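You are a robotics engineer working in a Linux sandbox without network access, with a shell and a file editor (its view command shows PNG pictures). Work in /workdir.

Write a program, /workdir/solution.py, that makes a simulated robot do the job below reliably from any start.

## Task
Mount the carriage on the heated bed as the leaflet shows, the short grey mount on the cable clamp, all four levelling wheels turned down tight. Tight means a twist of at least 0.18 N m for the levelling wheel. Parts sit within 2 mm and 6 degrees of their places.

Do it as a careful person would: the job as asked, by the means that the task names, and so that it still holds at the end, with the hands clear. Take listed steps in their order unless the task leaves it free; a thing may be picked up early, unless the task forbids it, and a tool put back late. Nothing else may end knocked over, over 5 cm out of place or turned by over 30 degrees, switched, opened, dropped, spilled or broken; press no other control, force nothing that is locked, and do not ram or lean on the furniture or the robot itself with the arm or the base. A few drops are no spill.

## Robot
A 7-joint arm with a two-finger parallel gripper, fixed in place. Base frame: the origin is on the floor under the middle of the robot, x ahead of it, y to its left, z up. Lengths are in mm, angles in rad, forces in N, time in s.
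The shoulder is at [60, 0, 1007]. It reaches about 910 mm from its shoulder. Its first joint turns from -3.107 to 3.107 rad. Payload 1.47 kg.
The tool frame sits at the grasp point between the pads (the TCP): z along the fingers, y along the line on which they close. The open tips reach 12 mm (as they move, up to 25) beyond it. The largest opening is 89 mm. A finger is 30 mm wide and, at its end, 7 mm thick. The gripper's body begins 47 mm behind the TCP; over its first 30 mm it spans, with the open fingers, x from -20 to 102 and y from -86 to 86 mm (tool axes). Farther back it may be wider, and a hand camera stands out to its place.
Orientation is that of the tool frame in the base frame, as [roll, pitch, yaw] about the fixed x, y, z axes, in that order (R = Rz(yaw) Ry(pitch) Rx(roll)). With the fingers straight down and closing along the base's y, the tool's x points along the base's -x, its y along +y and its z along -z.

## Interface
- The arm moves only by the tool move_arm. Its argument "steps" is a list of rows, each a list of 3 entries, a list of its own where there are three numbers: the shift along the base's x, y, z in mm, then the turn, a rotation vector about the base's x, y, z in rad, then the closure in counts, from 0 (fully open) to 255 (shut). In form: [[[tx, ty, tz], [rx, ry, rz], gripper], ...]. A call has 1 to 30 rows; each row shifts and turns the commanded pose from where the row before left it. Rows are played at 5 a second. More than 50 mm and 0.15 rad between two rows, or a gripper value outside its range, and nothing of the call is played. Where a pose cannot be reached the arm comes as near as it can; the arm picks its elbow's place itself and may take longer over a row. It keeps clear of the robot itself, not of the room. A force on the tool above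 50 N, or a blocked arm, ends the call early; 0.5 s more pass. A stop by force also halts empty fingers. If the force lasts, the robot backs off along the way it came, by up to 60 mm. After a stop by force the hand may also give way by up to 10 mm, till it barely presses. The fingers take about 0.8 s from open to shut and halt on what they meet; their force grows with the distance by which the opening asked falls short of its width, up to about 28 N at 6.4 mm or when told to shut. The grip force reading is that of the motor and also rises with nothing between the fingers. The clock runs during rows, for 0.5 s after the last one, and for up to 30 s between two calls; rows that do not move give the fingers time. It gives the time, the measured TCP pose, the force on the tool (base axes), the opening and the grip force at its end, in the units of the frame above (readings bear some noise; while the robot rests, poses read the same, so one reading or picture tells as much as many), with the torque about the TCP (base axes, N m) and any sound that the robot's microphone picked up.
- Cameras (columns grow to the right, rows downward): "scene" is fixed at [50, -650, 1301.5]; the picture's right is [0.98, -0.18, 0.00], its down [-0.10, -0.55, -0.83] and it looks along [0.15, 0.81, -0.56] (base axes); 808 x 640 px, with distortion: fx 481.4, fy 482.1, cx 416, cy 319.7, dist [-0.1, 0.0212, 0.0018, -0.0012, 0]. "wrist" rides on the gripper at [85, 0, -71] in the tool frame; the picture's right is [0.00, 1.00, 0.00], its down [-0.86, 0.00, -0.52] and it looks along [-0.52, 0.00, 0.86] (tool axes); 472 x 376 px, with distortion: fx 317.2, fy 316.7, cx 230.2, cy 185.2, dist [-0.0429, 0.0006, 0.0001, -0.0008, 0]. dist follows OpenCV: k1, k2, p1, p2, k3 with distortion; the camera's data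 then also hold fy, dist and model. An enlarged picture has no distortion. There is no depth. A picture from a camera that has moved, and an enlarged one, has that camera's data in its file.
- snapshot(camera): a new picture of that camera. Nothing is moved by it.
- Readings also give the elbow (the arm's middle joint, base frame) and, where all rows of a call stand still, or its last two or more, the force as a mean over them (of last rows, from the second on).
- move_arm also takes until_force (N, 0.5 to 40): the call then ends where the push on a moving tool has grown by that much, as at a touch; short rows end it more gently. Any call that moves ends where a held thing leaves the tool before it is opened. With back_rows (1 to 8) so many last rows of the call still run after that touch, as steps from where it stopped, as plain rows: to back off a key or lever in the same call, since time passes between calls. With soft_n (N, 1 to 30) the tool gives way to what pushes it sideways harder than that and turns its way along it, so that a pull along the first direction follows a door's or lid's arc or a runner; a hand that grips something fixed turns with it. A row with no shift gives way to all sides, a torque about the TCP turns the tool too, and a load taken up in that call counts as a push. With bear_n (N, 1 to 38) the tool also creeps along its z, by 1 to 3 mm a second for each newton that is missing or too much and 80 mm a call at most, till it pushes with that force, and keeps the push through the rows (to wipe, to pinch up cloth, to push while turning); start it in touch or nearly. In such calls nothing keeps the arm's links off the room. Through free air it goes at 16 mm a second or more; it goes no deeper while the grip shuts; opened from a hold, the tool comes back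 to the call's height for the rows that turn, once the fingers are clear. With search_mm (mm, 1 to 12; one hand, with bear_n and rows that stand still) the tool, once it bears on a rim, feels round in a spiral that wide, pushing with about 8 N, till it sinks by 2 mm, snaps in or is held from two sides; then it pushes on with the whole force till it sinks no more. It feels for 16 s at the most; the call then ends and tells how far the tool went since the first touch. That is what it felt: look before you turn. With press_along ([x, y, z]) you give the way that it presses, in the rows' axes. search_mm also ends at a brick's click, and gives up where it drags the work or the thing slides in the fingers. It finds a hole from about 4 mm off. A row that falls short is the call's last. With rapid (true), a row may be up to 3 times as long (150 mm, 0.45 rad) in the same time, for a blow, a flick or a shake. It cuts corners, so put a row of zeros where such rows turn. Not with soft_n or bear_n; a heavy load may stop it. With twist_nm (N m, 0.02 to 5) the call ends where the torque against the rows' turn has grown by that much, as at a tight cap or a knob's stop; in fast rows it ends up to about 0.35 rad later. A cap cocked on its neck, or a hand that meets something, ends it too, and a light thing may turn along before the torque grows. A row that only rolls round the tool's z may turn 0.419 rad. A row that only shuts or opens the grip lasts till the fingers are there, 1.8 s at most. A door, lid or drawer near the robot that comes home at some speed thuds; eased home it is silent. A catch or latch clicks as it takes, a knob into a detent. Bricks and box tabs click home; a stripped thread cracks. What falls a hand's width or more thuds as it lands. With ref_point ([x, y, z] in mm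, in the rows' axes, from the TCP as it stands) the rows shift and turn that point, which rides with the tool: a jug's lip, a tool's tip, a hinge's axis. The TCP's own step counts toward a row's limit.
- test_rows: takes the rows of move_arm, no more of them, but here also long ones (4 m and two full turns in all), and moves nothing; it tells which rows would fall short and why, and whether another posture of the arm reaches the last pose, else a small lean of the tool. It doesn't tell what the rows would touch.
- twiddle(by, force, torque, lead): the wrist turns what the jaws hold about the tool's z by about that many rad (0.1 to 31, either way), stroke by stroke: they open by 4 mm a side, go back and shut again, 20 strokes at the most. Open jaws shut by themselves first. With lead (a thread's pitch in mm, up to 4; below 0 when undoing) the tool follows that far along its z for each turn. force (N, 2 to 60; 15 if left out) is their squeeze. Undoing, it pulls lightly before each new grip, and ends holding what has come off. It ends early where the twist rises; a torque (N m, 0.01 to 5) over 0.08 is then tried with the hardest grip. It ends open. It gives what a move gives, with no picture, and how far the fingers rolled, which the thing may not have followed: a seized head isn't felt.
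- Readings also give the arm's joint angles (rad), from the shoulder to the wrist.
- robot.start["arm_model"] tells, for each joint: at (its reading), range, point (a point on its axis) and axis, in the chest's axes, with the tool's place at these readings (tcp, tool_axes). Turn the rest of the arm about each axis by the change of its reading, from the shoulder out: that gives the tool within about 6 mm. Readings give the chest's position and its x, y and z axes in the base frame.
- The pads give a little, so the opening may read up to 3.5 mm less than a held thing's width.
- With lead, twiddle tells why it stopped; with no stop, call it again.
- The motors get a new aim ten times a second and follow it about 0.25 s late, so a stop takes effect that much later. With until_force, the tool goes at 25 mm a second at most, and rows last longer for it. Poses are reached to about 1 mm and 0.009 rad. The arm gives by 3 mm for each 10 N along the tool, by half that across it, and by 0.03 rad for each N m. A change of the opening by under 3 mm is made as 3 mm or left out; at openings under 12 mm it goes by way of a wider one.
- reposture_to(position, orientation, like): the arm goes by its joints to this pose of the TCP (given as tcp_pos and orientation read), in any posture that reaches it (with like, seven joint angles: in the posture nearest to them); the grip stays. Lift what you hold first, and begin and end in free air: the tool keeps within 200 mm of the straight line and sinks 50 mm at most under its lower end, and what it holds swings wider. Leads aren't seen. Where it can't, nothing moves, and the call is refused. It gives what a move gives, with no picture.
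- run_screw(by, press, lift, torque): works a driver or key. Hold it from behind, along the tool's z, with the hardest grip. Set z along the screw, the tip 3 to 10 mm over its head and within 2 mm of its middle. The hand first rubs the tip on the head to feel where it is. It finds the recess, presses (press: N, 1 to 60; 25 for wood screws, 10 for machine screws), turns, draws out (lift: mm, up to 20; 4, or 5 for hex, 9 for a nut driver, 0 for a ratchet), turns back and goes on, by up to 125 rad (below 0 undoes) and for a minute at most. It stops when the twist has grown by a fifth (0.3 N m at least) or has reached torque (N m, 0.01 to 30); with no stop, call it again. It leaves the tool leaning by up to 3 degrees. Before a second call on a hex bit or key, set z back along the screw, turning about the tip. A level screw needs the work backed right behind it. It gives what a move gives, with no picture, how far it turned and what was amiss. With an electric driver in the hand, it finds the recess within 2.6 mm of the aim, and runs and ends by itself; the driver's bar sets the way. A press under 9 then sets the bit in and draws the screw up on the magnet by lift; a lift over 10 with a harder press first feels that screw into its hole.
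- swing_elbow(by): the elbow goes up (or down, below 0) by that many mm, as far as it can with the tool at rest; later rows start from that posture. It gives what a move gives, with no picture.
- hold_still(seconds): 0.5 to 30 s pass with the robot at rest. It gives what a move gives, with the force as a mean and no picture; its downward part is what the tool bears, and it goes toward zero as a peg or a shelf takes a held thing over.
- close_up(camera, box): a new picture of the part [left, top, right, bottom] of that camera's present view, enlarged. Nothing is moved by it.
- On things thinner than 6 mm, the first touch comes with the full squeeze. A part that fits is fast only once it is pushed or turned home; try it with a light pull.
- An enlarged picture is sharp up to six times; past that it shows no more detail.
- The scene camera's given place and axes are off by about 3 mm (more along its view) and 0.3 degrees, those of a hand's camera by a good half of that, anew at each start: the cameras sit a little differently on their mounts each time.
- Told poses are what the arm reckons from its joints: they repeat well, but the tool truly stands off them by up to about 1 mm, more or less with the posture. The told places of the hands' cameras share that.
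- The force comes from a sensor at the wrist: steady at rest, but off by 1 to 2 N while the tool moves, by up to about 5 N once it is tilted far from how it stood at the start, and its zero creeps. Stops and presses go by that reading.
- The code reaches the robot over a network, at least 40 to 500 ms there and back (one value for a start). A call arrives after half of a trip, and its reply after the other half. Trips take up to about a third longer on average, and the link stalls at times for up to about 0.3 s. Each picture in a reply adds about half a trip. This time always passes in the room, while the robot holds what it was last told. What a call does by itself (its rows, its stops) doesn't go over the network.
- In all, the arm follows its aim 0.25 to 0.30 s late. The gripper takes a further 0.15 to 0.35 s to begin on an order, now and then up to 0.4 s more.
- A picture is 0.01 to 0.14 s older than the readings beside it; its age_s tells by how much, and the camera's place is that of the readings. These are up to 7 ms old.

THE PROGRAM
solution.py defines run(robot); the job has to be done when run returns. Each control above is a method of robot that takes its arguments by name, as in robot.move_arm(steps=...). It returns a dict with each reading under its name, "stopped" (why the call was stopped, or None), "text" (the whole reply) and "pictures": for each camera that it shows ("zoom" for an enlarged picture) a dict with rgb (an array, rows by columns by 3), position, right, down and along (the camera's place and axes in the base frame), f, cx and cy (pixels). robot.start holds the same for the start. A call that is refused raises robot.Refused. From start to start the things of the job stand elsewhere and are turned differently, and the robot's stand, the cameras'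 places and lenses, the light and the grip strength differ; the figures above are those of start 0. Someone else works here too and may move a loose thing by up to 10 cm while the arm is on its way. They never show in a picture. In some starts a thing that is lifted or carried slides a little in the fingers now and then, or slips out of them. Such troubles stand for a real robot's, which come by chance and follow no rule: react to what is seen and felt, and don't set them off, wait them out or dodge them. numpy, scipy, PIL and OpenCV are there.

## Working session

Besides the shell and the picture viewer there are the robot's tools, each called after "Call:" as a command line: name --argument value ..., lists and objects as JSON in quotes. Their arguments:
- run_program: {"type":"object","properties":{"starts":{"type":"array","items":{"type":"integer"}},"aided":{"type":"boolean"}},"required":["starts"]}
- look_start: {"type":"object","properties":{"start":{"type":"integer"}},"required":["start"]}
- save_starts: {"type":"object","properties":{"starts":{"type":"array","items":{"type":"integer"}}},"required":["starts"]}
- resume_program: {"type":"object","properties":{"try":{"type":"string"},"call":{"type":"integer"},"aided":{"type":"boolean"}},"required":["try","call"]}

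Start 0 reads:
clock: 0.0
tcp_pos: [445.9, -124.6, 1031.8]
orientation: [-3.141, 0.0, -3.142]
force: [0.0, 0.0, 0.0]
ft_torque: [0.0, 0.0, 0.0]
opening: 88.9
gripper_force: 0.0
joint angles: [-1.77, -0.757, 1.077, 2.066, 0.651, 1.511, 2.26]
elbow: [141.1, 171.1, 1237.1]
chest position: [0.0, 0.1, 1007.1]
chest axes: [[1.0, 0.0, 0.0], [0.0, 1.0, 0.0], [0.0, 0.0, 1.0]]
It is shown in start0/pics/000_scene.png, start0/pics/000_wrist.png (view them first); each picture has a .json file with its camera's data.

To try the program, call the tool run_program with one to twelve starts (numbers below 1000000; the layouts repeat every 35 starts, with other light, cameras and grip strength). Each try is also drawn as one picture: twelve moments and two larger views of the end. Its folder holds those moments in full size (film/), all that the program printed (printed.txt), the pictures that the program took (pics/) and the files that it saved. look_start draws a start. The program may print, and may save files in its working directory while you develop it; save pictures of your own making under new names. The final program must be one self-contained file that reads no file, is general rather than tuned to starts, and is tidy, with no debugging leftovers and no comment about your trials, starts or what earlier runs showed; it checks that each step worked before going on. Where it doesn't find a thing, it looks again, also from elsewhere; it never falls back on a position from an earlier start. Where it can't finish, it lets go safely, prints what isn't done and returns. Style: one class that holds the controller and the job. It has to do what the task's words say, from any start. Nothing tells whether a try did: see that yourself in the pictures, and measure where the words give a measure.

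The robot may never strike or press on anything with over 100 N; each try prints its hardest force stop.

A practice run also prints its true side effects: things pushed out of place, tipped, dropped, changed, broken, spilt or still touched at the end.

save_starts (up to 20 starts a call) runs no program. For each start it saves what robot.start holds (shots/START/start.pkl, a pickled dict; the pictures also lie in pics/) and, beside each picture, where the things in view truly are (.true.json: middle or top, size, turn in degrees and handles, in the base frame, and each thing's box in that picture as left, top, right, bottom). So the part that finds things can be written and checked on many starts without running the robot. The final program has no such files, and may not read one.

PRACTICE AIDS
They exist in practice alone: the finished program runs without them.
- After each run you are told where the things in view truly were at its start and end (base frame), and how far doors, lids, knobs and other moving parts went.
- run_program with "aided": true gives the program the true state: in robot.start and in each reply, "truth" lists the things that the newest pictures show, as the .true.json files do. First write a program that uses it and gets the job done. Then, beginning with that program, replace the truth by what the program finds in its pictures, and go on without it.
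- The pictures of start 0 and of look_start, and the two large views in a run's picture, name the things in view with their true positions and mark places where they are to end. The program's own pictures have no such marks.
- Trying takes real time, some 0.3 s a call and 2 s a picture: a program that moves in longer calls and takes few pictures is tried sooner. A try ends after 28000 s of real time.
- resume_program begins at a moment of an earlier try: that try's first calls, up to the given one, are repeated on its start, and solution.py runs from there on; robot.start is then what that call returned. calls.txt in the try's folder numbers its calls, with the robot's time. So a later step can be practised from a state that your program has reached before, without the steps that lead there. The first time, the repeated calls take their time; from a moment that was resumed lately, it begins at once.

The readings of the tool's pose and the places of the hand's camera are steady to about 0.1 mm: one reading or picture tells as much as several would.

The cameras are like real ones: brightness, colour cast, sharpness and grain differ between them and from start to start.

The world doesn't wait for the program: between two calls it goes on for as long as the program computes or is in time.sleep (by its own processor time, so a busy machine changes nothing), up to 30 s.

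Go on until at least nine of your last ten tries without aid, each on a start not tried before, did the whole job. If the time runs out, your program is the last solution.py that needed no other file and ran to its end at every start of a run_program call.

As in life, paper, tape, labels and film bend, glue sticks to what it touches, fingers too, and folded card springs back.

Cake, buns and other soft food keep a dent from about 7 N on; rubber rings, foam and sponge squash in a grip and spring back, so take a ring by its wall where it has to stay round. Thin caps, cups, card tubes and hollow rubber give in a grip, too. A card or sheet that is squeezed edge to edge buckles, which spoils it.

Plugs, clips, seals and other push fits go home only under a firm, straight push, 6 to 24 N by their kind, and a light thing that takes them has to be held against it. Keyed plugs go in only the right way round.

```bash
cd /workdir && ls -laR . | head -50 && cat start0/pics/*.json && nproc && free -g && python3 -c "import cv2, scipy, numpy; print(cv2.__version__, scipy.__version__, numpy.__version__)"
```

```text
.:
total 16
drwxr-xr-x  4 agent agent 4096 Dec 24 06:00 .
drwxr-xr-x 22 root  root  4096 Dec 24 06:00 ..
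drwxr-xr-x  2 agent agent 4096 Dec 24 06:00 pics
drwxr-xr-x  3 agent agent 4096 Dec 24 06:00 start0

./pics:
total 8
drwxr-xr-x 2 agent agent 4096 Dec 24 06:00 .
drwxr-xr-x 4 agent agent 4096 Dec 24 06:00 ..

./start0:
total 12
drwxr-xr-x 3 agent agent 4096 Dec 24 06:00 .
drwxr-xr-x 4 agent agent 4096 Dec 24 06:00 ..
drwxr-xr-x 2 agent agent 4096 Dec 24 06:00 pics

./start0/pics:
total 864
drwxr-xr-x 2 agent agent   4096 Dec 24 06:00 .
drwxr-xr-x 3 agent agent   4096 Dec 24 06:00 ..
-rw-r--r-- 1 agent agent    272 Jan  1  1970 000_scene.json
-rw-r--r-- 1 agent agent 657914 Jan  1  1970 000_scene.png
-rw-r--r-- 1 agent agent    274 Jan  1  1970 000_wrist.json
-rw-r--r-- 1 agent agent 206615 Jan  1  1970 000_wrist.png
{"position": [50.0, -650.0, 1301.5], "right": [0.9839, -0.1786, 0.0], "down": [-0.1005, -0.5538, -0.8265], "along": [0.1476, 0.8133, -0.5629], "f": 481.4, "cx": 416.0, "cy": 319.7, "fy": 482.1, "dist": [-0.1, 0.0212, 0.0018, -0.0012, 0], "model": "radial", "age_s": 0.095}{"position": [360.4, -125.0, 1102.2], "right": [-0.0009, 1.0, -0.0001], "down": [0.8556, 0.0008, 0.5177], "along": [0.5177, 0.0004, -0.8556], "f": 317.2, "cx": 230.2, "cy": 185.2, "fy": 316.7, "dist": [-0.0429, 0.0006, 0.0001, -0.0008, 0], "model": "radial", "age_s": 0.041}2
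               total        used        free      shared  buff/cache   available
Mem:               3           0           3           0           0           3
Swap:              0           0           0
4.12.0 1.16.1 2.3.5
```

View /workdir/start0/pics/000_scene.png

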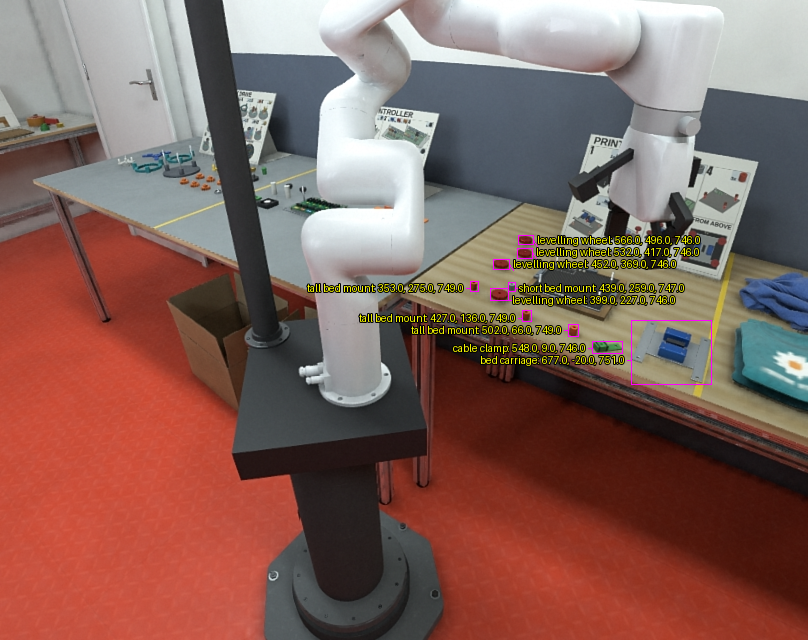

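View /workdir/start0/pics/000_wrist.png

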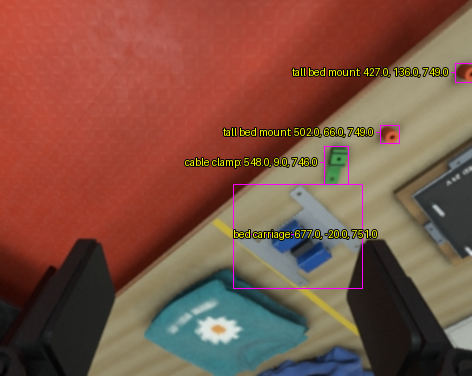

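Call:
save_starts --starts '[0,1,2,3,4,5,6,7,8,9,10,11]'

```text
shots/0: start.pkl, pics/000_scene.true.json, pics/000_wrist.true.json
shots/1: start.pkl, pics/000_scene.true.json, pics/000_wrist.true.json
shots/2: start.pkl, pics/000_scene.true.json, pics/000_wrist.true.json
shots/3: start.pkl, pics/000_scene.true.json, pics/000_wrist.true.json
shots/4: start.pkl, pics/000_scene.true.json, pics/000_wrist.true.json
shots/5: start.pkl, pics/000_scene.true.json, pics/000_wrist.true.json
shots/6: start.pkl, pics/000_scene.true.json, pics/000_wrist.true.json
shots/7: start.pkl, pics/000_scene.true.json, pics/000_wrist.true.json
shots/8: start.pkl, pics/000_scene.true.json, pics/000_wrist.true.json
shots/9: start.pkl, pics/000_scene.true.json, pics/000_wrist.true.json
shots/10: start.pkl, pics/000_scene.true.json, pics/000_wrist.true.json
shots/11: start.pkl, pics/000_scene.true.json, pics/000_wrist.true.json
```

Call:
look_start --start 1

```text
clock: 0.0
tcp_pos: [419.6, 25.7, 1079.5]
orientation: [-3.142, 0.0, -3.142]
force: [0.0, 0.0, 0.0]
ft_torque: [0.0, 0.0, 0.0]
opening: 88.8
gripper_force: 0.0
joint angles: [1.386, -0.796, -0.867, 2.066, -0.578, 1.646, -2.492]
elbow: [64.9, -189.8, 1236.1]
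chest position: [0.1, 0.1, 1007.1]
chest axes: [[1.0, 0.0, 0.0], [0.0, 1.0, 0.0], [0.0, 0.0, 1.0]]
pictures: runs/002_start1/pics/000_scene.png, runs/002_start1/pics/000_wrist.png
```

```bash
cd /workdir && cat shots/0/pics/000_scene.true.json; echo; cat shots/0/pics/000_wrist.true.json; echo; python3 -c "
import pickle
d=pickle.load(open('shots/0/start.pkl','rb'))
for k,v in d.items():
    if k=='pictures':
        for c,p in v.items():
            print(c,{a:(b if a!='rgb' else b.shape) for a,b in p.items()})
    else: print(k,v)
"
```

```text
{"time_s": 0.0, "things": [{"name": "cable clamp", "centre": [548.0, 9.0, 746.0], "size": [55.0, 18.0, 13.0], "yaw": 180.0, "tilt": 0, "foot_top_z": [740.0, 753.0], "box": [592, 341, 622, 353]}, {"name": "short bed mount", "centre": [439.0, 259.0, 747.0], "size": [16.0, 16.0, 15.0], "yaw": 131.0, "tilt": 0, "foot_top_z": [740.0, 755.0], "box": [508, 282, 515, 291]}, {"name": "tall bed mount", "centre": [353.0, 275.0, 749.0], "size": [16.0, 16.0, 18.0], "yaw": 141.0, "tilt": 0, "foot_top_z": [740.0, 758.0], "box": [470, 281, 478, 291]}, {"name": "tall bed mount", "centre": [502.0, 66.0, 749.0], "size": [16.0, 16.0, 18.0], "yaw": -23.0, "tilt": 0, "foot_top_z": [740.0, 758.0], "box": [568, 324, 578, 336]}, {"name": "tall bed mount", "centre": [427.0, 136.0, 749.0], "size": [16.0, 16.0, 18.0], "yaw": 39.0, "tilt": 0, "foot_top_z": [740.0, 758.0], "box": [522, 310, 531, 321]}, {"name": "bed carriage", "centre": [677.0, -20.0, 751.0], "size": [156.0, 128.0, 23.0], "yaw": -134.0, "tilt": 0, "foot_top_z": [740.0, 763.0], "box": [631, 320, 711, 384]}, {"name": "levelling wheel", "centre": [532.0, 417.0, 746.0], "size": [38.0, 38.0, 13.0], "yaw": 62.0, "tilt": 0, "foot_top_z": [740.0, 753.0], "box": [517, 248, 532, 258]}, {"name": "levelling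 wheel", "centre": [452.0, 369.0, 746.0], "size": [38.0, 38.0, 13.0], "yaw": 150.0, "tilt": 0, "foot_top_z": [740.0, 753.0], "box": [493, 259, 509, 269]}, {"name": "levelling wheel", "centre": [399.0, 227.0, 746.0], "size": [38.0, 38.0, 13.0], "yaw": 135.0, "tilt": 0, "foot_top_z": [740.0, 753.0], "box": [490, 288, 508, 300]}, {"name": "levelling wheel", "centre": [566.0, 496.0, 746.0], "size": [38.0, 38.0, 13.0], "yaw": 126.0, "tilt": 0, "foot_top_z": [740.0, 753.0], "box": [518, 235, 533, 244]}]}
{"time_s": 0.0, "things": [{"name": "cable clamp", "centre": [548.0, 9.0, 746.0], "size": [55.0, 18.0, 13.0], "yaw": 180.0, "tilt": 0, "foot_top_z": [740.0, 753.0], "box": [324, 146, 348, 184]}, {"name": "short bed mount", "centre": [439.0, 259.0, 747.0], "size": [16.0, 16.0, 15.0], "yaw": 131.0, "tilt": 0, "foot_top_z": [740.0, 755.0]}, {"name": "tall bed mount", "centre": [353.0, 275.0, 749.0], "size": [16.0, 16.0, 18.0], "yaw": 141.0, "tilt": 0, "foot_top_z": [740.0, 758.0]}, {"name": "tall bed mount", "centre": [502.0, 66.0, 749.0], "size": [16.0, 16.0, 18.0], "yaw": -23.0, "tilt": 0, "foot_top_z": [740.0, 758.0], "box": [380, 125, 399, 143]}, {"name": "tall bed mount", "centre": [427.0, 136.0, 749.0], "size": [16.0, 16.0, 18.0], "yaw": 39.0, "tilt": 0, "foot_top_z": [740.0, 758.0], "box": [455, 63, 477, 82]}, {"name": "bed carriage", "centre": [677.0, -20.0, 751.0], "size": [156.0, 128.0, 23.0], "yaw": -134.0, "tilt": 0, "foot_top_z": [740.0, 763.0], "box": [233, 184, 362, 288]}, {"name": "levelling wheel", "centre": [532.0, 417.0, 746.0], "size": [38.0, 38.0, 13.0], "yaw": 62.0, "tilt": 0, "foot_top_z": [740.0, 753.0]}, {"name": "levelling wheel", "centre": [452.0, 369.0, 746.0], "size": [38.0, 38.0, 13.0], "yaw": 150.0, "tilt": 0, "foot_top_z": [740.0, 753.0]}, {"name":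 "levelling wheel", "centre": [399.0, 227.0, 746.0], "size": [38.0, 38.0, 13.0], "yaw": 135.0, "tilt": 0, "foot_top_z": [740.0, 753.0]}, {"name": "levelling wheel", "centre": [566.0, 496.0, 746.0], "size": [38.0, 38.0, 13.0], "yaw": 126.0, "tilt": 0, "foot_top_z": [740.0, 753.0]}]}
stopped None
text clock: 0.0
tcp_pos: [445.9, -124.6, 1031.8]
orientation: [-3.141, 0.0, -3.142]
force: [0.0, 0.0, 0.0]
ft_torque: [0.0, 0.0, 0.0]
opening: 88.9
gripper_force: 0.0
joint angles: [-1.77, -0.757, 1.077, 2.066, 0.651, 1.511, 2.26]
elbow: [141.1, 171.1, 1237.1]
chest position: [0.0, 0.1, 1007.1]
chest axes: [[1.0, 0.0, 0.0], [0.0, 1.0, 0.0], [0.0, 0.0, 1.0]]
clock 0.0
tcp_pos [445.9, -124.6, 1031.8]
orientation [-3.141, 0.0, -3.142]
force [0.0, 0.0, 0.0]
ft_torque [0.0, 0.0, 0.0]
opening 88.9
gripper_force 0.0
joint angles [-1.77, -0.757, 1.077, 2.066, 0.651, 1.511, 2.26]
elbow [141.1, 171.1, 1237.1]
chest position [0.0, 0.1, 1007.1]
chest axes [[1.0, 0.0, 0.0], [0.0, 1.0, 0.0], [0.0, 0.0, 1.0]]
scene {'position': array([  50. , -650. , 1301.5]), 'right': array([ 0.9839, -0.1786,  0.    ]), 'down': array([-0.1005, -0.5538, -0.8265]), 'along': array([ 0.1476,  0.8133, -0.5629]), 'f': 481.4, 'cx': 416.0, 'cy': 319.7, 'fy': 482.1, 'dist': array([-0.1   ,  0.0212,  0.0018, -0.0012,  0.    ]), 'model': 'radial', 'age_s': 0.095, 'rgb': (640, 808, 3)}
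wrist {'position': array([ 360.4, -125. , 1102.2]), 'right': array([-9.e-04,  1.e+00, -1.e-04]), 'down': array([8.556e-01, 8.000e-04, 5.177e-01]), 'along': array([ 5.177e-01,  4.000e-04, -8.556e-01]), 'f': 317.2, 'cx': 230.2, 'cy': 185.2, 'fy': 316.7, 'dist': array([-0.0429,  0.0006,  0.0001, -0.0008,  0.    ]), 'model': 'radial', 'age_s': 0.041, 'rgb': (376, 472, 3)}
arm_model {'at': [-1.76924, -0.75782, 1.07687, 2.06595, 0.65136, 1.51198, 2.26003], 'range': [[-3.05433, 3.05433], [-2.02458, 2.05949], [-3.05433, 3.05433], [-0.05236, 3.15905], [-3.05433, 3.05433], [-1.65806, 3.10669], [-3.05433, 3.05433]], 'point': [[60.0, 0.0, 0.0], [60.0, 0.0, 0.0], [99.7, 197.4, 212.8], [141.5, 170.6, 229.9], [397.6, -66.0, 271.4], [397.6, -66.0, 271.4], [446.0, -124.6, 174.5]], 'axis': [[0.0, 0.0, 1.0], [0.9804, -0.1972, 0.0], [0.1355, 0.6738, 0.7264], [0.5909, 0.5335, -0.6052], [0.6354, -0.77, -0.0585], [0.7713, 0.6365, 0.0001], [0.0002, -0.0002, -1.0]], 'slides': [False, False, False, False, False, False, False], 'tcp': [446.0, -124.7, 24.7], 'tool_axes': [[-1.0, -0.0007, -0.0002], [-0.0007, 1.0, -0.0002], [0.0002, -0.0002, -1.0]]}
```

View /workdir/runs/002_start1/pics/000_scene.png

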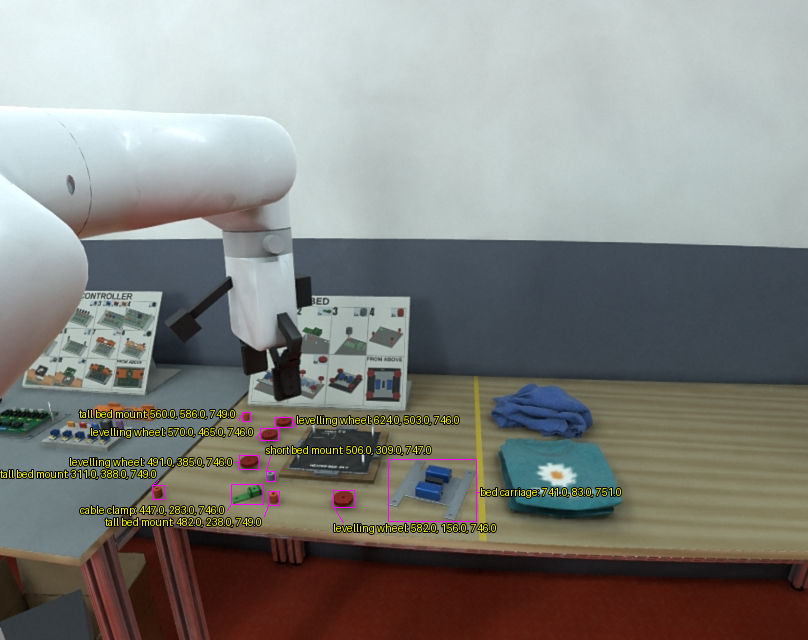

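View /workdir/runs/002_start1/pics/000_wrist.png

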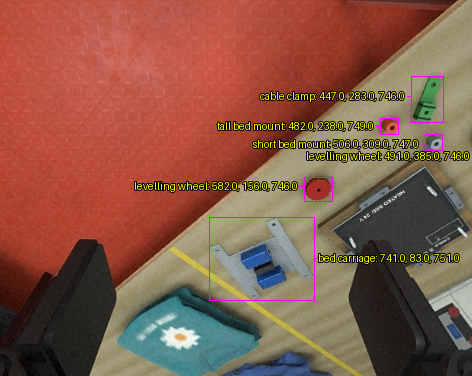

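```bash
cd /workdir && mkdir -p my && cat > my/mont.py <<'E'
import pickle, numpy as np, cv2, json
ims=[];iw=[]
for s in range(12):
    d=pickle.load(open(f'shots/{s}/start.pkl','rb'))
    p=d['pictures']['scene']; w=d['pictures']['wrist']
    print(s,d['tcp_pos'],d['orientation'],p['position'],p['along'],p['rgb'].shape,p['f'],w['rgb'].shape,w['f'],w['position'],w['along'], d['chest position'], d['arm_model']['point'][0])
    a=cv2.resize(p['rgb'],(606,480));cv2.putText(a,str(s),(5,25),0,1,(255,255,0),2);ims.append(a)
    a=cv2.resize(w['rgb'],(472,376));cv2.putText(a,str(s),(5,25),0,1,(255,255,0),2);iw.append(a)
cv2.imwrite('my/m_scene0.png',np.vstack([np.hstack(ims[i:i+3]) for i in (0,3)])[...,::-1])
cv2.imwrite('my/m_scene1.png',np.vstack([np.hstack(ims[i:i+3]) for i in (6,9)])[...,::-1])
cv2.imwrite('my/m_wrist.png',np.vstack([np.hstack(iw[i:i+4]) for i in (0,4,8)])[...,::-1])
E
python3 my/mont.py
```

```text
0 [445.9, -124.6, 1031.8] [-3.141, 0.0, -3.142] [  50.  -650.  1301.5] [ 0.1476  0.8133 -0.5629] (640, 808, 3) 481.4 (376, 472, 3) 317.2 [ 360.4 -125.  1102.2] [ 5.177e-01  4.000e-04 -8.556e-01] [0.0, 0.1, 1007.1] [60.0, 0.0, 0.0]
1 [419.6, 25.7, 1079.5] [-3.142, 0.0, -3.142] [ 220.  -500.  1301.5] [ 0.6054  0.7461 -0.2773] (640, 808, 3) 477.5 (376, 472, 3) 317.2 [ 335.1   25.7 1150.2] [ 0.5162 -0.     -0.8565] [0.1, 0.1, 1007.1] [60.0, 0.0, 0.0]
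2 [163.1, 364.9, 1033.9] [3.141, -0.002, -3.141] [ 400.   500.  1461.5] [-0.0802 -0.32   -0.944 ] (640, 808, 3) 390.2 (376, 472, 3) 317.2 [  77.9  364.8 1104.7] [ 5.163e-01  1.000e-04 -8.564e-01] [-0.1, -0.1, 1006.9] [60.0, 0.0, 0.0]
3 [236.9, 397.3, 1075.3] [3.142, 0.002, 3.142] [ 400.   650.  1301.5] [-0.2189 -0.6493 -0.7284] (640, 808, 3) 436.7 (376, 472, 3) 317.2 [ 152.3  397.  1145.7] [ 5.189e-01 -3.000e-04 -8.548e-01] [0.1, 0.1, 1007.0] [60.0, 0.0, 0.0]
4 [259.7, 413.3, 1003.9] [3.142, 0.0, 3.142] [ 400.   650.  1301.5] [-0.0089 -0.3953 -0.9185] (640, 808, 3) 445.3 (376, 472, 3) 317.2 [ 174.7  412.7 1074.6] [ 0.5178  0.001  -0.8555] [0.0, -0.0, 1007.0] [60.0, 0.0, 0.0]
5 [249.4, 429.8, 990.8] [3.141, 0.0, 3.142] [ 400.   500.  1301.5] [-0.19   -0.4262 -0.8845] (640, 808, 3) 341.4 (376, 472, 3) 317.2 [ 164.8  429.1 1061.1] [ 5.180e-01 -5.000e-04 -8.554e-01] [-0.0, -0.3, 1007.0] [60.0, 0.0, 0.0]
6 [220.0, 430.9, 1079.0] [-3.141, 0.0, -3.141] [ 220.  -500.  1301.5] [ 0.3414  0.7519 -0.564 ] (640, 808, 3) 363.2 (376, 472, 3) 317.2 [ 135.   430.4 1149.7] [ 5.158e-01 -8.000e-04 -8.567e-01] [0.2, 0.1, 1006.9] [60.0, 0.0, 0.0]
7 [326.3, 359.1, 1062.6] [3.142, 0.0, 3.142] [  50.   650.  1301.5] [ 0.6659 -0.2817 -0.6908] (640, 808, 3) 447.6 (376, 472, 3) 317.2 [ 241.8  359.6 1133.1] [ 0.5164 -0.0019 -0.8564] [-0.0, 0.0, 1006.8] [60.0, 0.0, 0.0]
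8 [400.2, 353.6, 1041.2] [-3.141, 0.0, -3.141] [  50.  -500.  1461.5] [ 0.6789  0.6293 -0.3782] (640, 808, 3) 472.3 (376, 472, 3) 317.2 [ 315.   352.9 1111.8] [ 5.181e-01  5.000e-04 -8.554e-01] [-0.0, 0.1, 1007.0] [60.0, 0.0, 0.0]
9 [109.5, 424.9, 1045.6] [-3.138, 0.003, 3.134] [ 220.   650.  1301.5] [ 0.0337 -0.6764 -0.7357] (640, 808, 3) 377.9 (376, 472, 3) 317.2 [  24.   426.  1115.9] [ 0.5193 -0.0066 -0.8546] [-0.0, -0.1, 1006.9] [60.0, 0.0, 0.0]
10 [403.0, 151.0, 1059.8] [-3.141, 0.0, -3.141] [  50.   500.  1301.5] [ 0.7598 -0.0986 -0.6426] (640, 808, 3) 433.8 (376, 472, 3) 317.2 [ 318.5  150.4 1130.4] [ 5.175e-01 -2.000e-04 -8.557e-01] [-0.1, -0.1, 1007.0] [60.0, 0.0, 0.0]
11 [418.5, 197.5, 1049.7] [3.141, 0.0, 3.141] [ 220.   650.  1301.5] [ 0.2413 -0.7083 -0.6633] (640, 808, 3) 362.4 (376, 472, 3) 317.2 [ 332.9  197.8 1120.4] [ 0.5164  0.0016 -0.8563] [-0.1, -0.1, 1006.9] [60.0, 0.0, 0.0]
```

View /workdir/my/m_scene0.png

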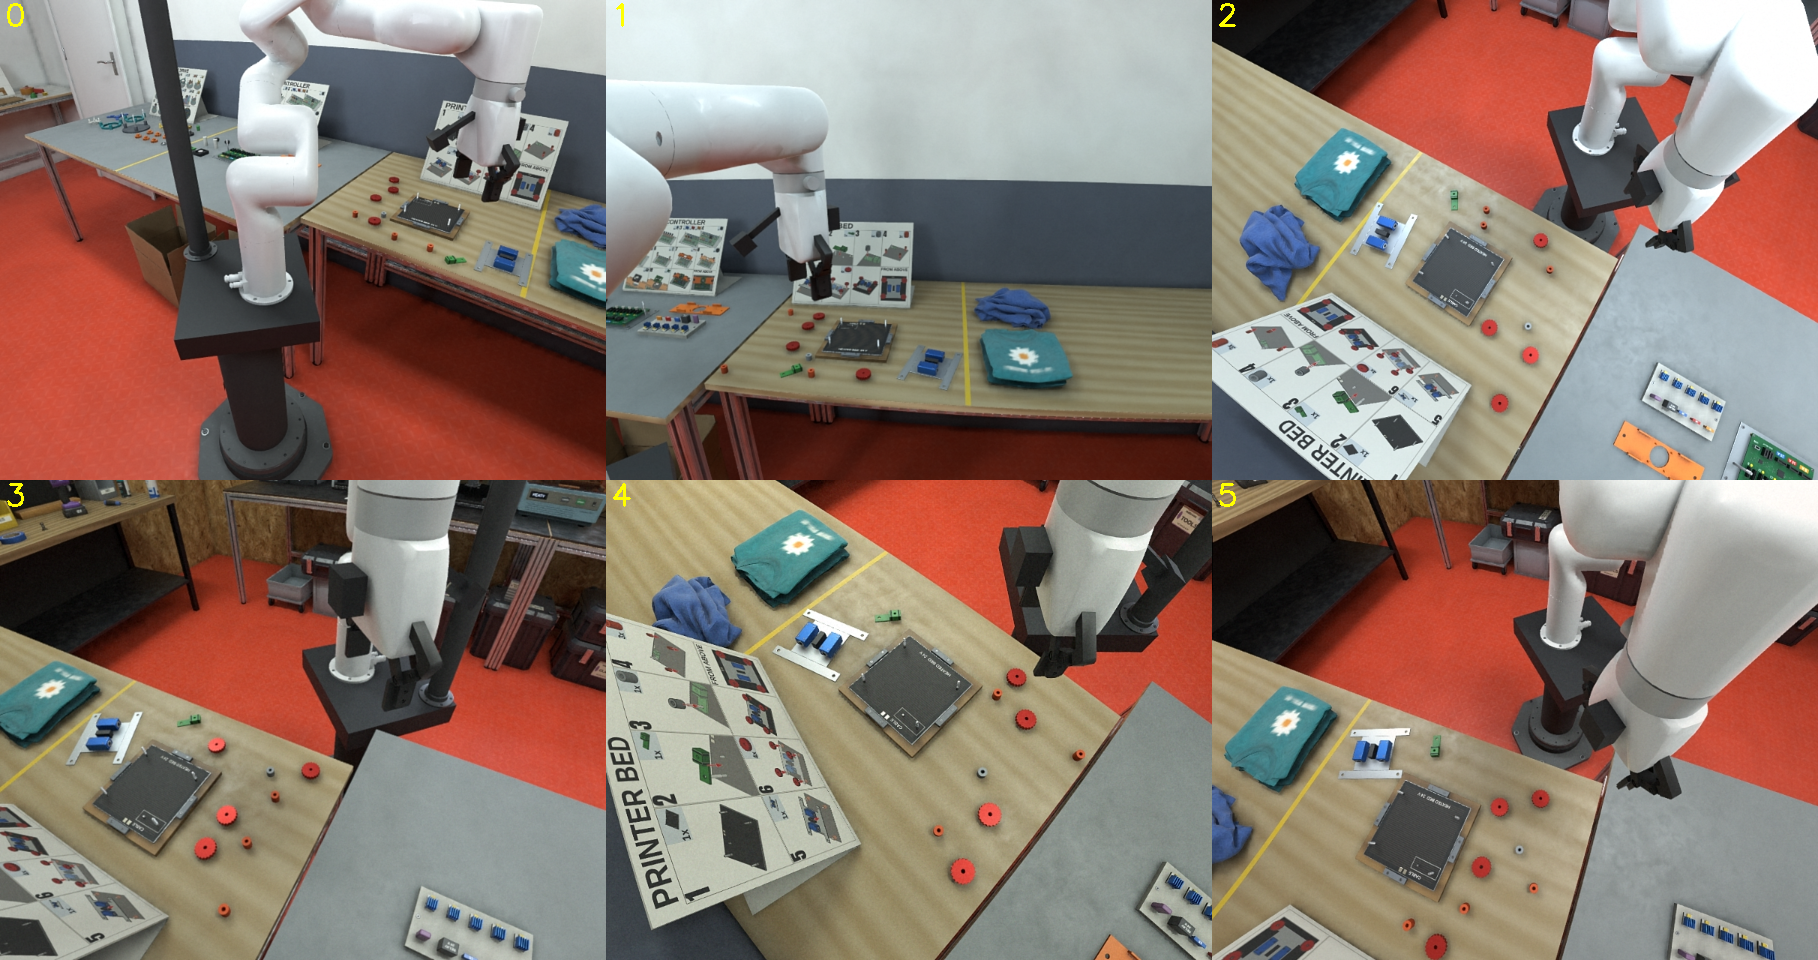

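View /workdir/my/m_scene1.png

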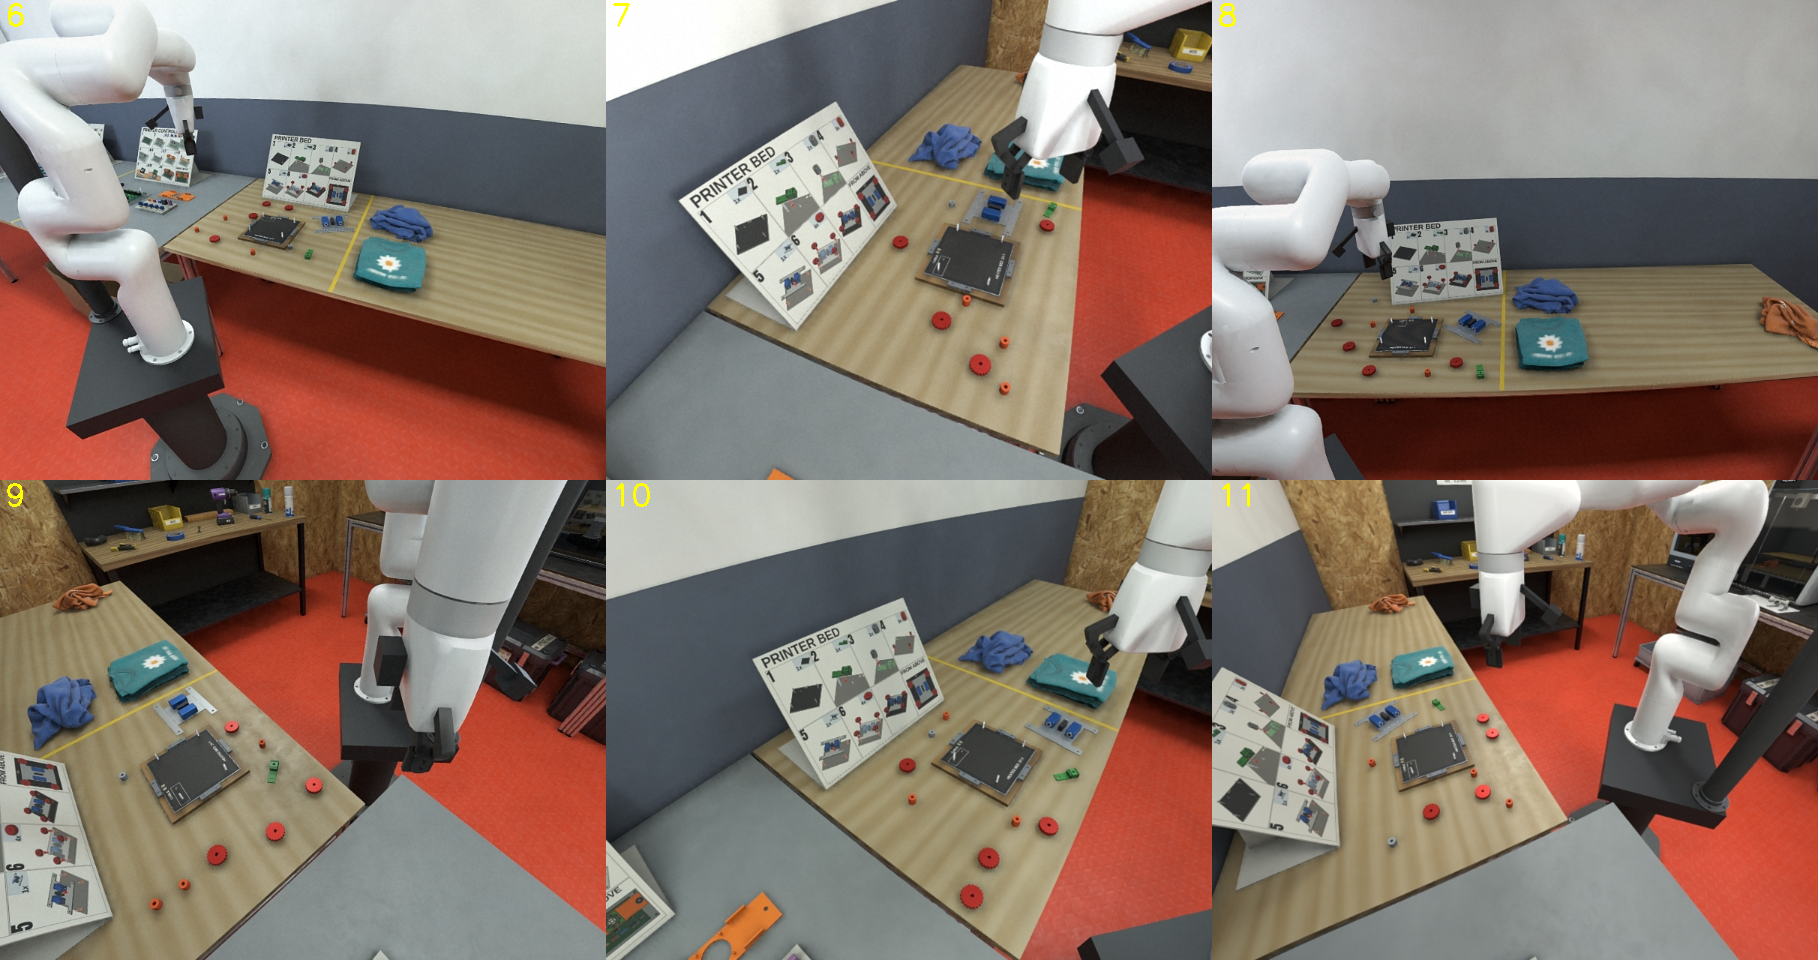

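View /workdir/my/m_wrist.png

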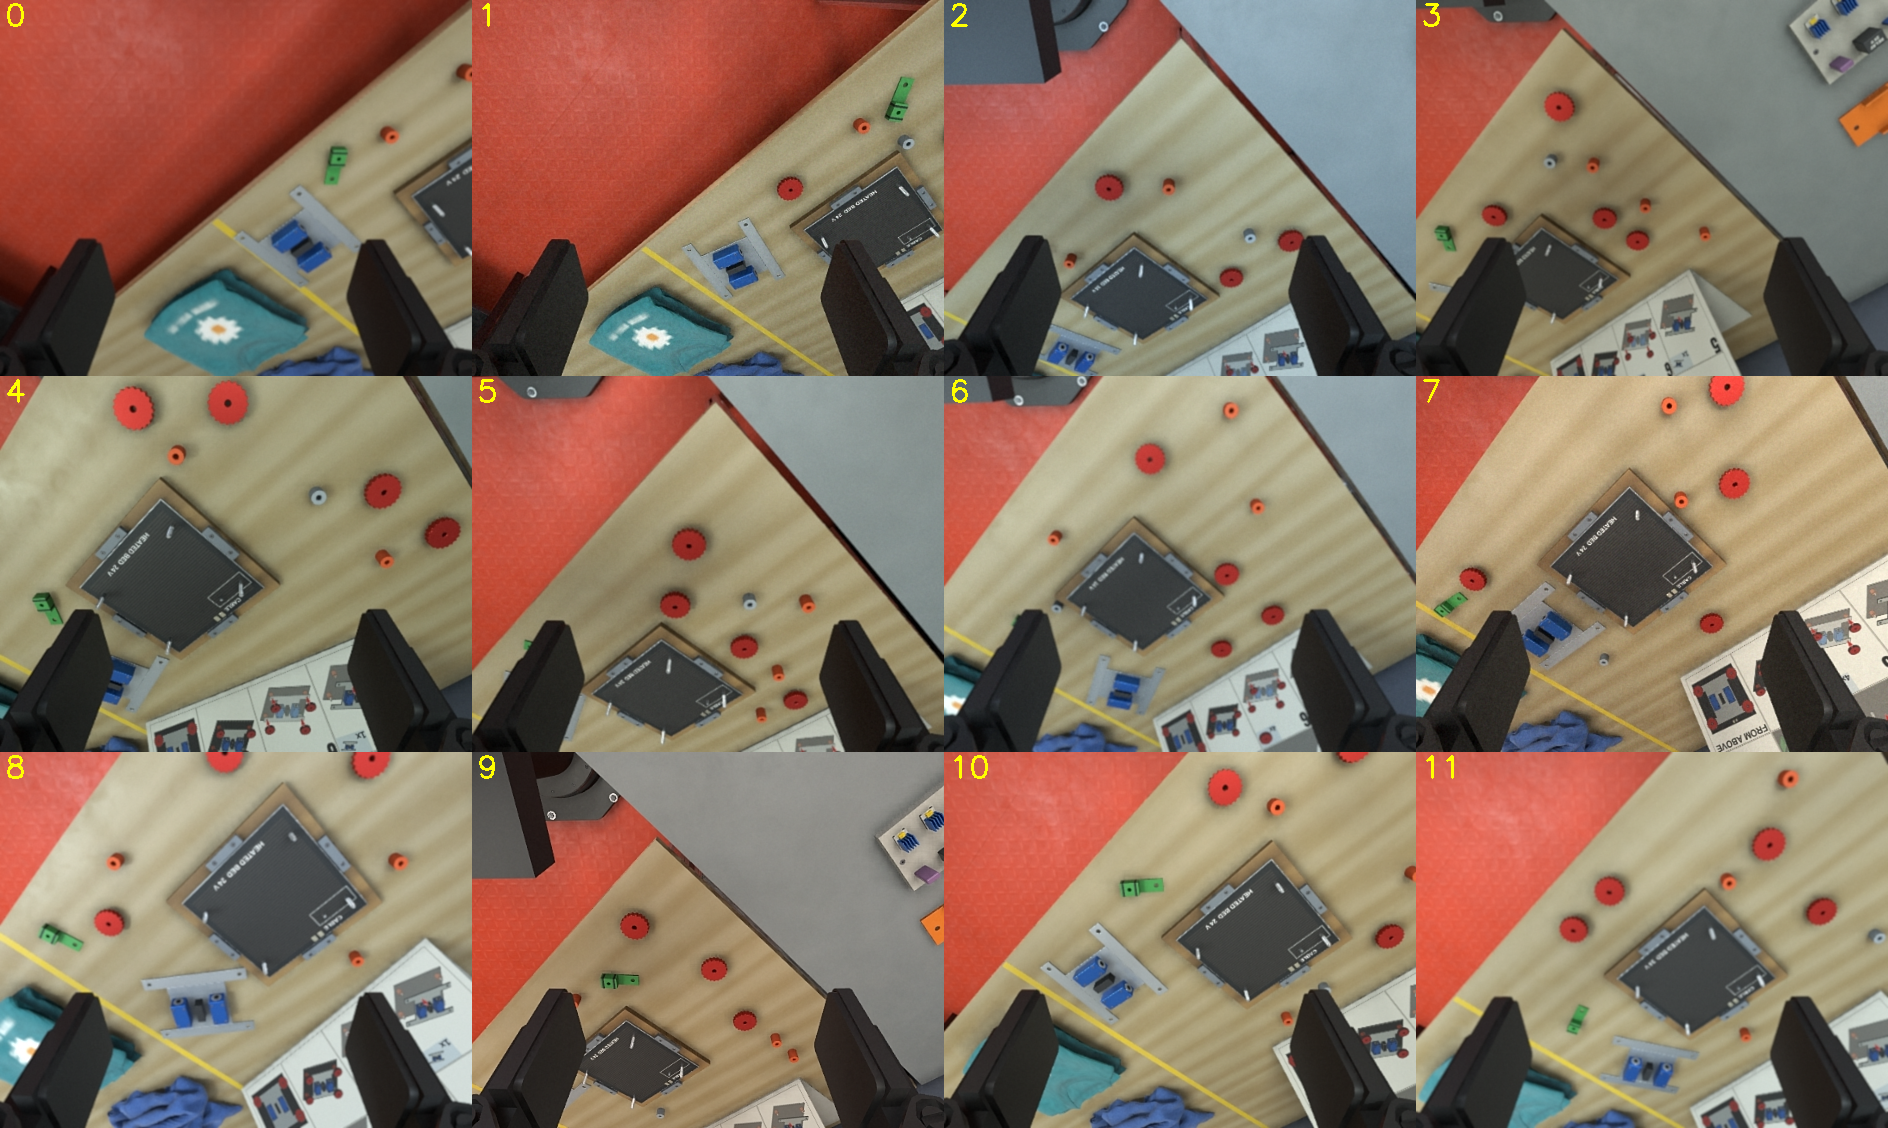

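```bash
cd /workdir && python3 - <<'E'
import json
for s in range(12):
    t=json.load(open(f'shots/{s}/pics/000_scene.true.json'))['things']
    print(s,' | '.join(f"{x['name'][:5]} {x['centre'][0]:.0f},{x['centre'][1]:.0f},{x['centre'][2]:.0f} y{x['yaw']:.0f}" for x in t))
E
cat > solution.py <<'E'
import numpy as np, cv2
def proj(p, X):
    d=np.asarray(X,float)-p['position']
    z=d@p['along']
    return p['cx']+p['f']*(d@p['right'])/z, p['cy']+p['f']*(d@p['down'])/z
def run(robot):
    print({k:(v if k not in('pictures','text') else None) for k,v in robot.start.items()})
    # start 7: leaflet box in the scene picture
    for i,box in enumerate([(90,125,410,445),(100,190,240,330),(180,160,320,300),(240,130,380,270),(150,290,300,440),(230,250,370,390),(290,190,410,310),(400,280,560,420),(470,235,620,325)]):
        r=robot.close_up(camera='scene',box=list(box))
        z=r['pictures']['zoom']
        print(r['text'], z['rgb'].shape, {k:v for k,v in z.items() if k!='rgb'})
E
```

```text
0 cable 548,9,746 y180 | short 439,259,747 y131 | tall  353,275,749 y141 | tall  502,66,749 y-23 | tall  427,136,749 y39 | bed c 677,-20,751 y-134 | level 532,417,746 y62 | level 452,369,746 y150 | level 399,227,746 y135 | level 566,496,746 y126
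1 cable 447,283,746 y-7 | short 506,309,747 y-79 | tall  482,238,749 y104 | tall  560,586,749 y52 | tall  311,388,749 y-14 | bed c 741,83,751 y-150 | level 570,465,746 y-148 | level 582,156,746 y137 | level 491,385,746 y150 | level 624,503,746 y-106
2 cable 495,108,746 y-100 | short 382,474,747 y-153 | tall  296,356,749 y-20 | tall  416,160,749 y-156 | tall  432,202,749 y108 | bed c 696,158,751 y57 | level 483,620,746 y28 | level 298,277,746 y-126 | level 470,456,746 y-125 | level 392,538,746 y110 | stepp 111,658,757 y-45 | memor 149,694,763 y-45 | stepp 87,682,757 y-45 | relay 123,720,760 y-45
3 cable 504,62,746 y175 | short 355,264,747 y-174 | tall  361,324,749 y27 | tall  485,492,749 y-72 | tall  430,397,749 y-142 | bed c 696,48,751 y74 | level 501,384,746 y-116 | level 277,288,746 y174 | level 455,333,746 y137 | level 450,161,746 y74 | stepp 182,588,757 y-45 | memor 220,623,763 y-45 | stepp 158,612,757 y-45 | relay 194,649,760 y-45 | stepp 134,636,757 y-45 | blue  170,672,755 y-45
4 cable 455,165,746 y-176 | short 292,507,747 y113 | tall  371,599,749 y78 | tall  117,482,749 y107 | tall  249,360,749 y172 | bed c 593,227,751 y-29 | level 336,660,746 y28 | level 287,576,746 y-2 | level 206,323,746 y154 | level 202,411,746 y31 | heate 410,339,766 y-45
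5 cable 503,202,746 y70 | short 411,488,747 y-84 | tall  543,540,749 y-22 | tall  647,525,749 y148 | tall  413,560,749 y-12 | bed c 647,158,751 y-22 | level 490,487,746 y18 | level 610,577,746 y-44 | level 330,415,746 y163 | level 416,395,746 y73 | stepp 182,729,757 y-45 | memor 220,764,763 y-45 | stepp 158,753,757 y-45 | heate 587,375,766 y-45 | relay 194,791,760 y-45 | stepp 134,777,757 y-45
6 cable 512,180,746 y-127 | short 465,240,747 y53 | tall  173,496,749 y172 | tall  339,260,749 y43 | tall  291,542,749 y113 | bed c 679,329,751 y-18 | level 484,595,746 y-120 | level 229,400,746 y-39 | level 563,515,746 y91 | level 402,510,746 y147 | heate 445,375,766 y-45
7 cable 558,49,746 y-58 | short 679,286,747 y157 | tall  200,431,749 y-24 | tall  383,404,749 y-102 | tall  273,385,749 y-139 | bed c 615,193,751 y132 | level 254,447,746 y-134 | level 507,102,746 y-62 | level 362,470,746 y21 | level 593,466,746 y99 | heate 481,339,766 y-45
8 cable 537,123,746 y-125 | short 505,698,747 y-172 | tall  427,552,749 y167 | tall  428,220,749 y-155 | tall  567,530,749 y-92 | bed c 662,308,751 y99 | level 316,349,746 y-141 | level 510,196,746 y82 | level 320,497,746 y-131 | level 342,653,746 y22 | heate 481,410,766 y-45
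9 cable 325,303,746 y-93 | short 678,339,747 y90 | tall  452,552,749 y110 | tall  363,227,749 y-3 | tall  493,588,749 y76 | bed c 611,107,751 y-41 | level 453,174,746 y-44 | level 301,444,746 y53 | level 229,336,746 y112 | level 406,496,746 y19 | stepp 111,658,757 y-45 | stepp 87,682,757 y-45 | memor 149,694,763 y-45 | relay 123,720,760 y-45
10 cable 475,108,746 y-87 | short 646,388,747 y102 | tall  710,339,749 y17 | tall  375,266,749 y-84 | tall  454,460,749 y62 | bed c 630,42,751 y38 | level 310,340,746 y127 | level 250,386,746 y16 | level 549,460,746 y-71 | level 356,206,746 y-13 | heate 552,269,766 y-45
11 cable 713,83,746 y-26 | short 554,515,747 y1 | tall  359,345,749 y-67 | tall  474,296,749 y4 | tall  745,360,749 y-5 | bed c 839,197,751 y73 | level 543,98,746 y-18 | level 488,149,746 y-3 | level 429,338,746 y41 | level 516,425,746 y-87 | heate 622,269,766 y-45
```

Call:
run_program --starts '[7]' --aided true

```text
start 7: the program ran to its end; ended at 1 s after 9 calls; force stops 0; side effects: none; picture: runs/003_start7/film.png
truly, at the start (base frame, mm): cable clamp middle [558.0, 49.0, 746.0], turned -58.0 degrees; short bed mount middle [679.0, 286.0, 747.0], turned 157.0 degrees; tall bed mount middle [200.0, 431.0, 749.0], turned -24.0 degrees; tall bed mount middle [383.0, 404.0, 749.0], turned -102.0 degrees; tall bed mount middle [273.0, 385.0, 749.0], turned -139.0 degrees; bed carriage middle [615.0, 193.0, 751.0], turned 132.0 degrees; levelling wheel middle [254.0, 447.0, 746.0], turned -134.0 degrees; levelling wheel middle [507.0, 102.0, 746.0], turned -62.0 degrees; levelling wheel middle [362.0, 470.0, 746.0], turned 21.0 degrees; levelling wheel middle [593.0, 466.0, 746.0], turned 99.0 degrees; heated bed middle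 [481.0, 339.0, 766.0], turned -45.0 degrees
truly, at the end (base frame, mm): cable clamp middle [558.0, 49.0, 746.0], turned -58.0 degrees; short bed mount middle [679.0, 286.0, 747.0], turned 157.0 degrees; tall bed mount middle [200.0, 431.0, 749.0], turned -24.0 degrees; tall bed mount middle [383.0, 404.0, 749.0], turned -102.0 degrees; tall bed mount middle [273.0, 385.0, 749.0], turned -139.0 degrees; bed carriage middle [615.0, 193.0, 751.0], turned 132.0 degrees; levelling wheel middle [254.0, 447.0, 746.0], turned -134.0 degrees; levelling wheel middle [507.0, 102.0, 746.0], turned -62.0 degrees; levelling wheel middle [362.0, 470.0, 746.0], turned 21.0 degrees; levelling wheel middle [593.0, 466.0, 746.0], turned 99.0 degrees; heated bed middle [481.0, 339.0, 766.0], turned -45.0 degrees
 array([-0.6362,  0.2692, -0.723 ]), 'along': array([ 0.6659, -0.2817, -0.6908]), 'f': 841.1, 'cx': 737.8, 'cy': 393.3, 'age_s': 0.088}
4.33 times; it has an f, cx and cy of its own (641, 808, 3) {'position': array([  50. ,  650. , 1301.5]), 'right': array([-0.3896, -0.921 ,  0.    ]), 'down': array([-0.6362,  0.2692, -0.723 ]), 'along': array([ 0.6659, -0.2817, -0.6908]), 'f': 1939.0, 'cx': 1514.4, 'cy': 596.4, 'age_s': 0.097}
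4.37 times; it has an f, cx and cy of its own (641, 808, 3) {'position': array([  50. ,  650. , 1301.5]), 'right': array([-0.3896, -0.921 ,  0.    ]), 'down': array([-0.6362,  0.2692, -0.723 ]), 'along': array([ 0.6659, -0.2817, -0.6908]), 'f': 1956.3, 'cx': 1151.1, 'cy': 727.6, 'age_s': 0.093}
4.38 times; it has an f, cx and cy of its own (641, 808, 3) {'position': array([  50. ,  650. , 1301.5]), 'right': array([-0.3896, -0.921 ,  0.    ]), 'down': array([-0.6362,  0.2692, -0.723 ]), 'along': array([ 0.6659, -0.2817, -0.6908]), 'f': 1958.8, 'cx': 881.0, 'cy': 859.0, 'age_s': 0.106}
4.12 times; it has an f, cx and cy of its own (641, 808, 3) {'position': array([  50. ,  650. , 1301.5]), 'right': array([-0.3896, -0.921 ,  0.    ]), 'down': array([-0.6362,  0.2692, -0.723 ]), 'along': array([ 0.6659, -0.2817, -0.6908]), 'f': 1843.8, 'cx': 1213.9, 'cy': 127.8, 'age_s': 0.082}
4.50 times; it has an f, cx and cy of its own (641, 808, 3) {'position': array([  50. ,  650. , 1301.5]), 'right': array([-0.3896, -0.921 ,  0.    ]), 'down': array([-0.6362,  0.2692, -0.723 ]), 'along': array([ 0.6659, -0.2817, -0.6908]), 'f': 2015.2, 'cx': 934.2, 'cy': 320.1, 'age_s': 0.102}
5.25 times; it has an f, cx and cy of its own (641, 808, 3) {'position': array([  50. ,  650. , 1301.5]), 'right': array([-0.3896, -0.921 ,  0.    ]), 'down': array([-0.6362,  0.2692, -0.723 ]), 'along': array([ 0.6659, -0.2817, -0.6908]), 'f': 2348.7, 'cx': 755.6, 'cy': 692.1, 'age_s': 0.088}
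4.52 times; it has an f, cx and cy of its own (641, 808, 3) {'position': array([  50. ,  650. , 1301.5]), 'right': array([-0.3896, -0.921 ,  0.    ]), 'down': array([-0.6362,  0.2692, -0.723 ]), 'along': array([ 0.6659, -0.2817, -0.6908]), 'f': 2023.1, 'cx': 109.4, 'cy': 181.9, 'age_s': 0.108}
5.19 times; it has an f, cx and cy of its own (641, 808, 3) {'position': array([  50. ,  650. , 1301.5]), 'right': array([-0.3896, -0.921 ,  0.    ]), 'down': array([-0.6362,  0.2692, -0.723 ]), 'along': array([ 0.6659, -0.2817, -0.6908]), 'f': 2324.6, 'cx': -280.9, 'cy': 532.8, 'age_s': 0.104}
```

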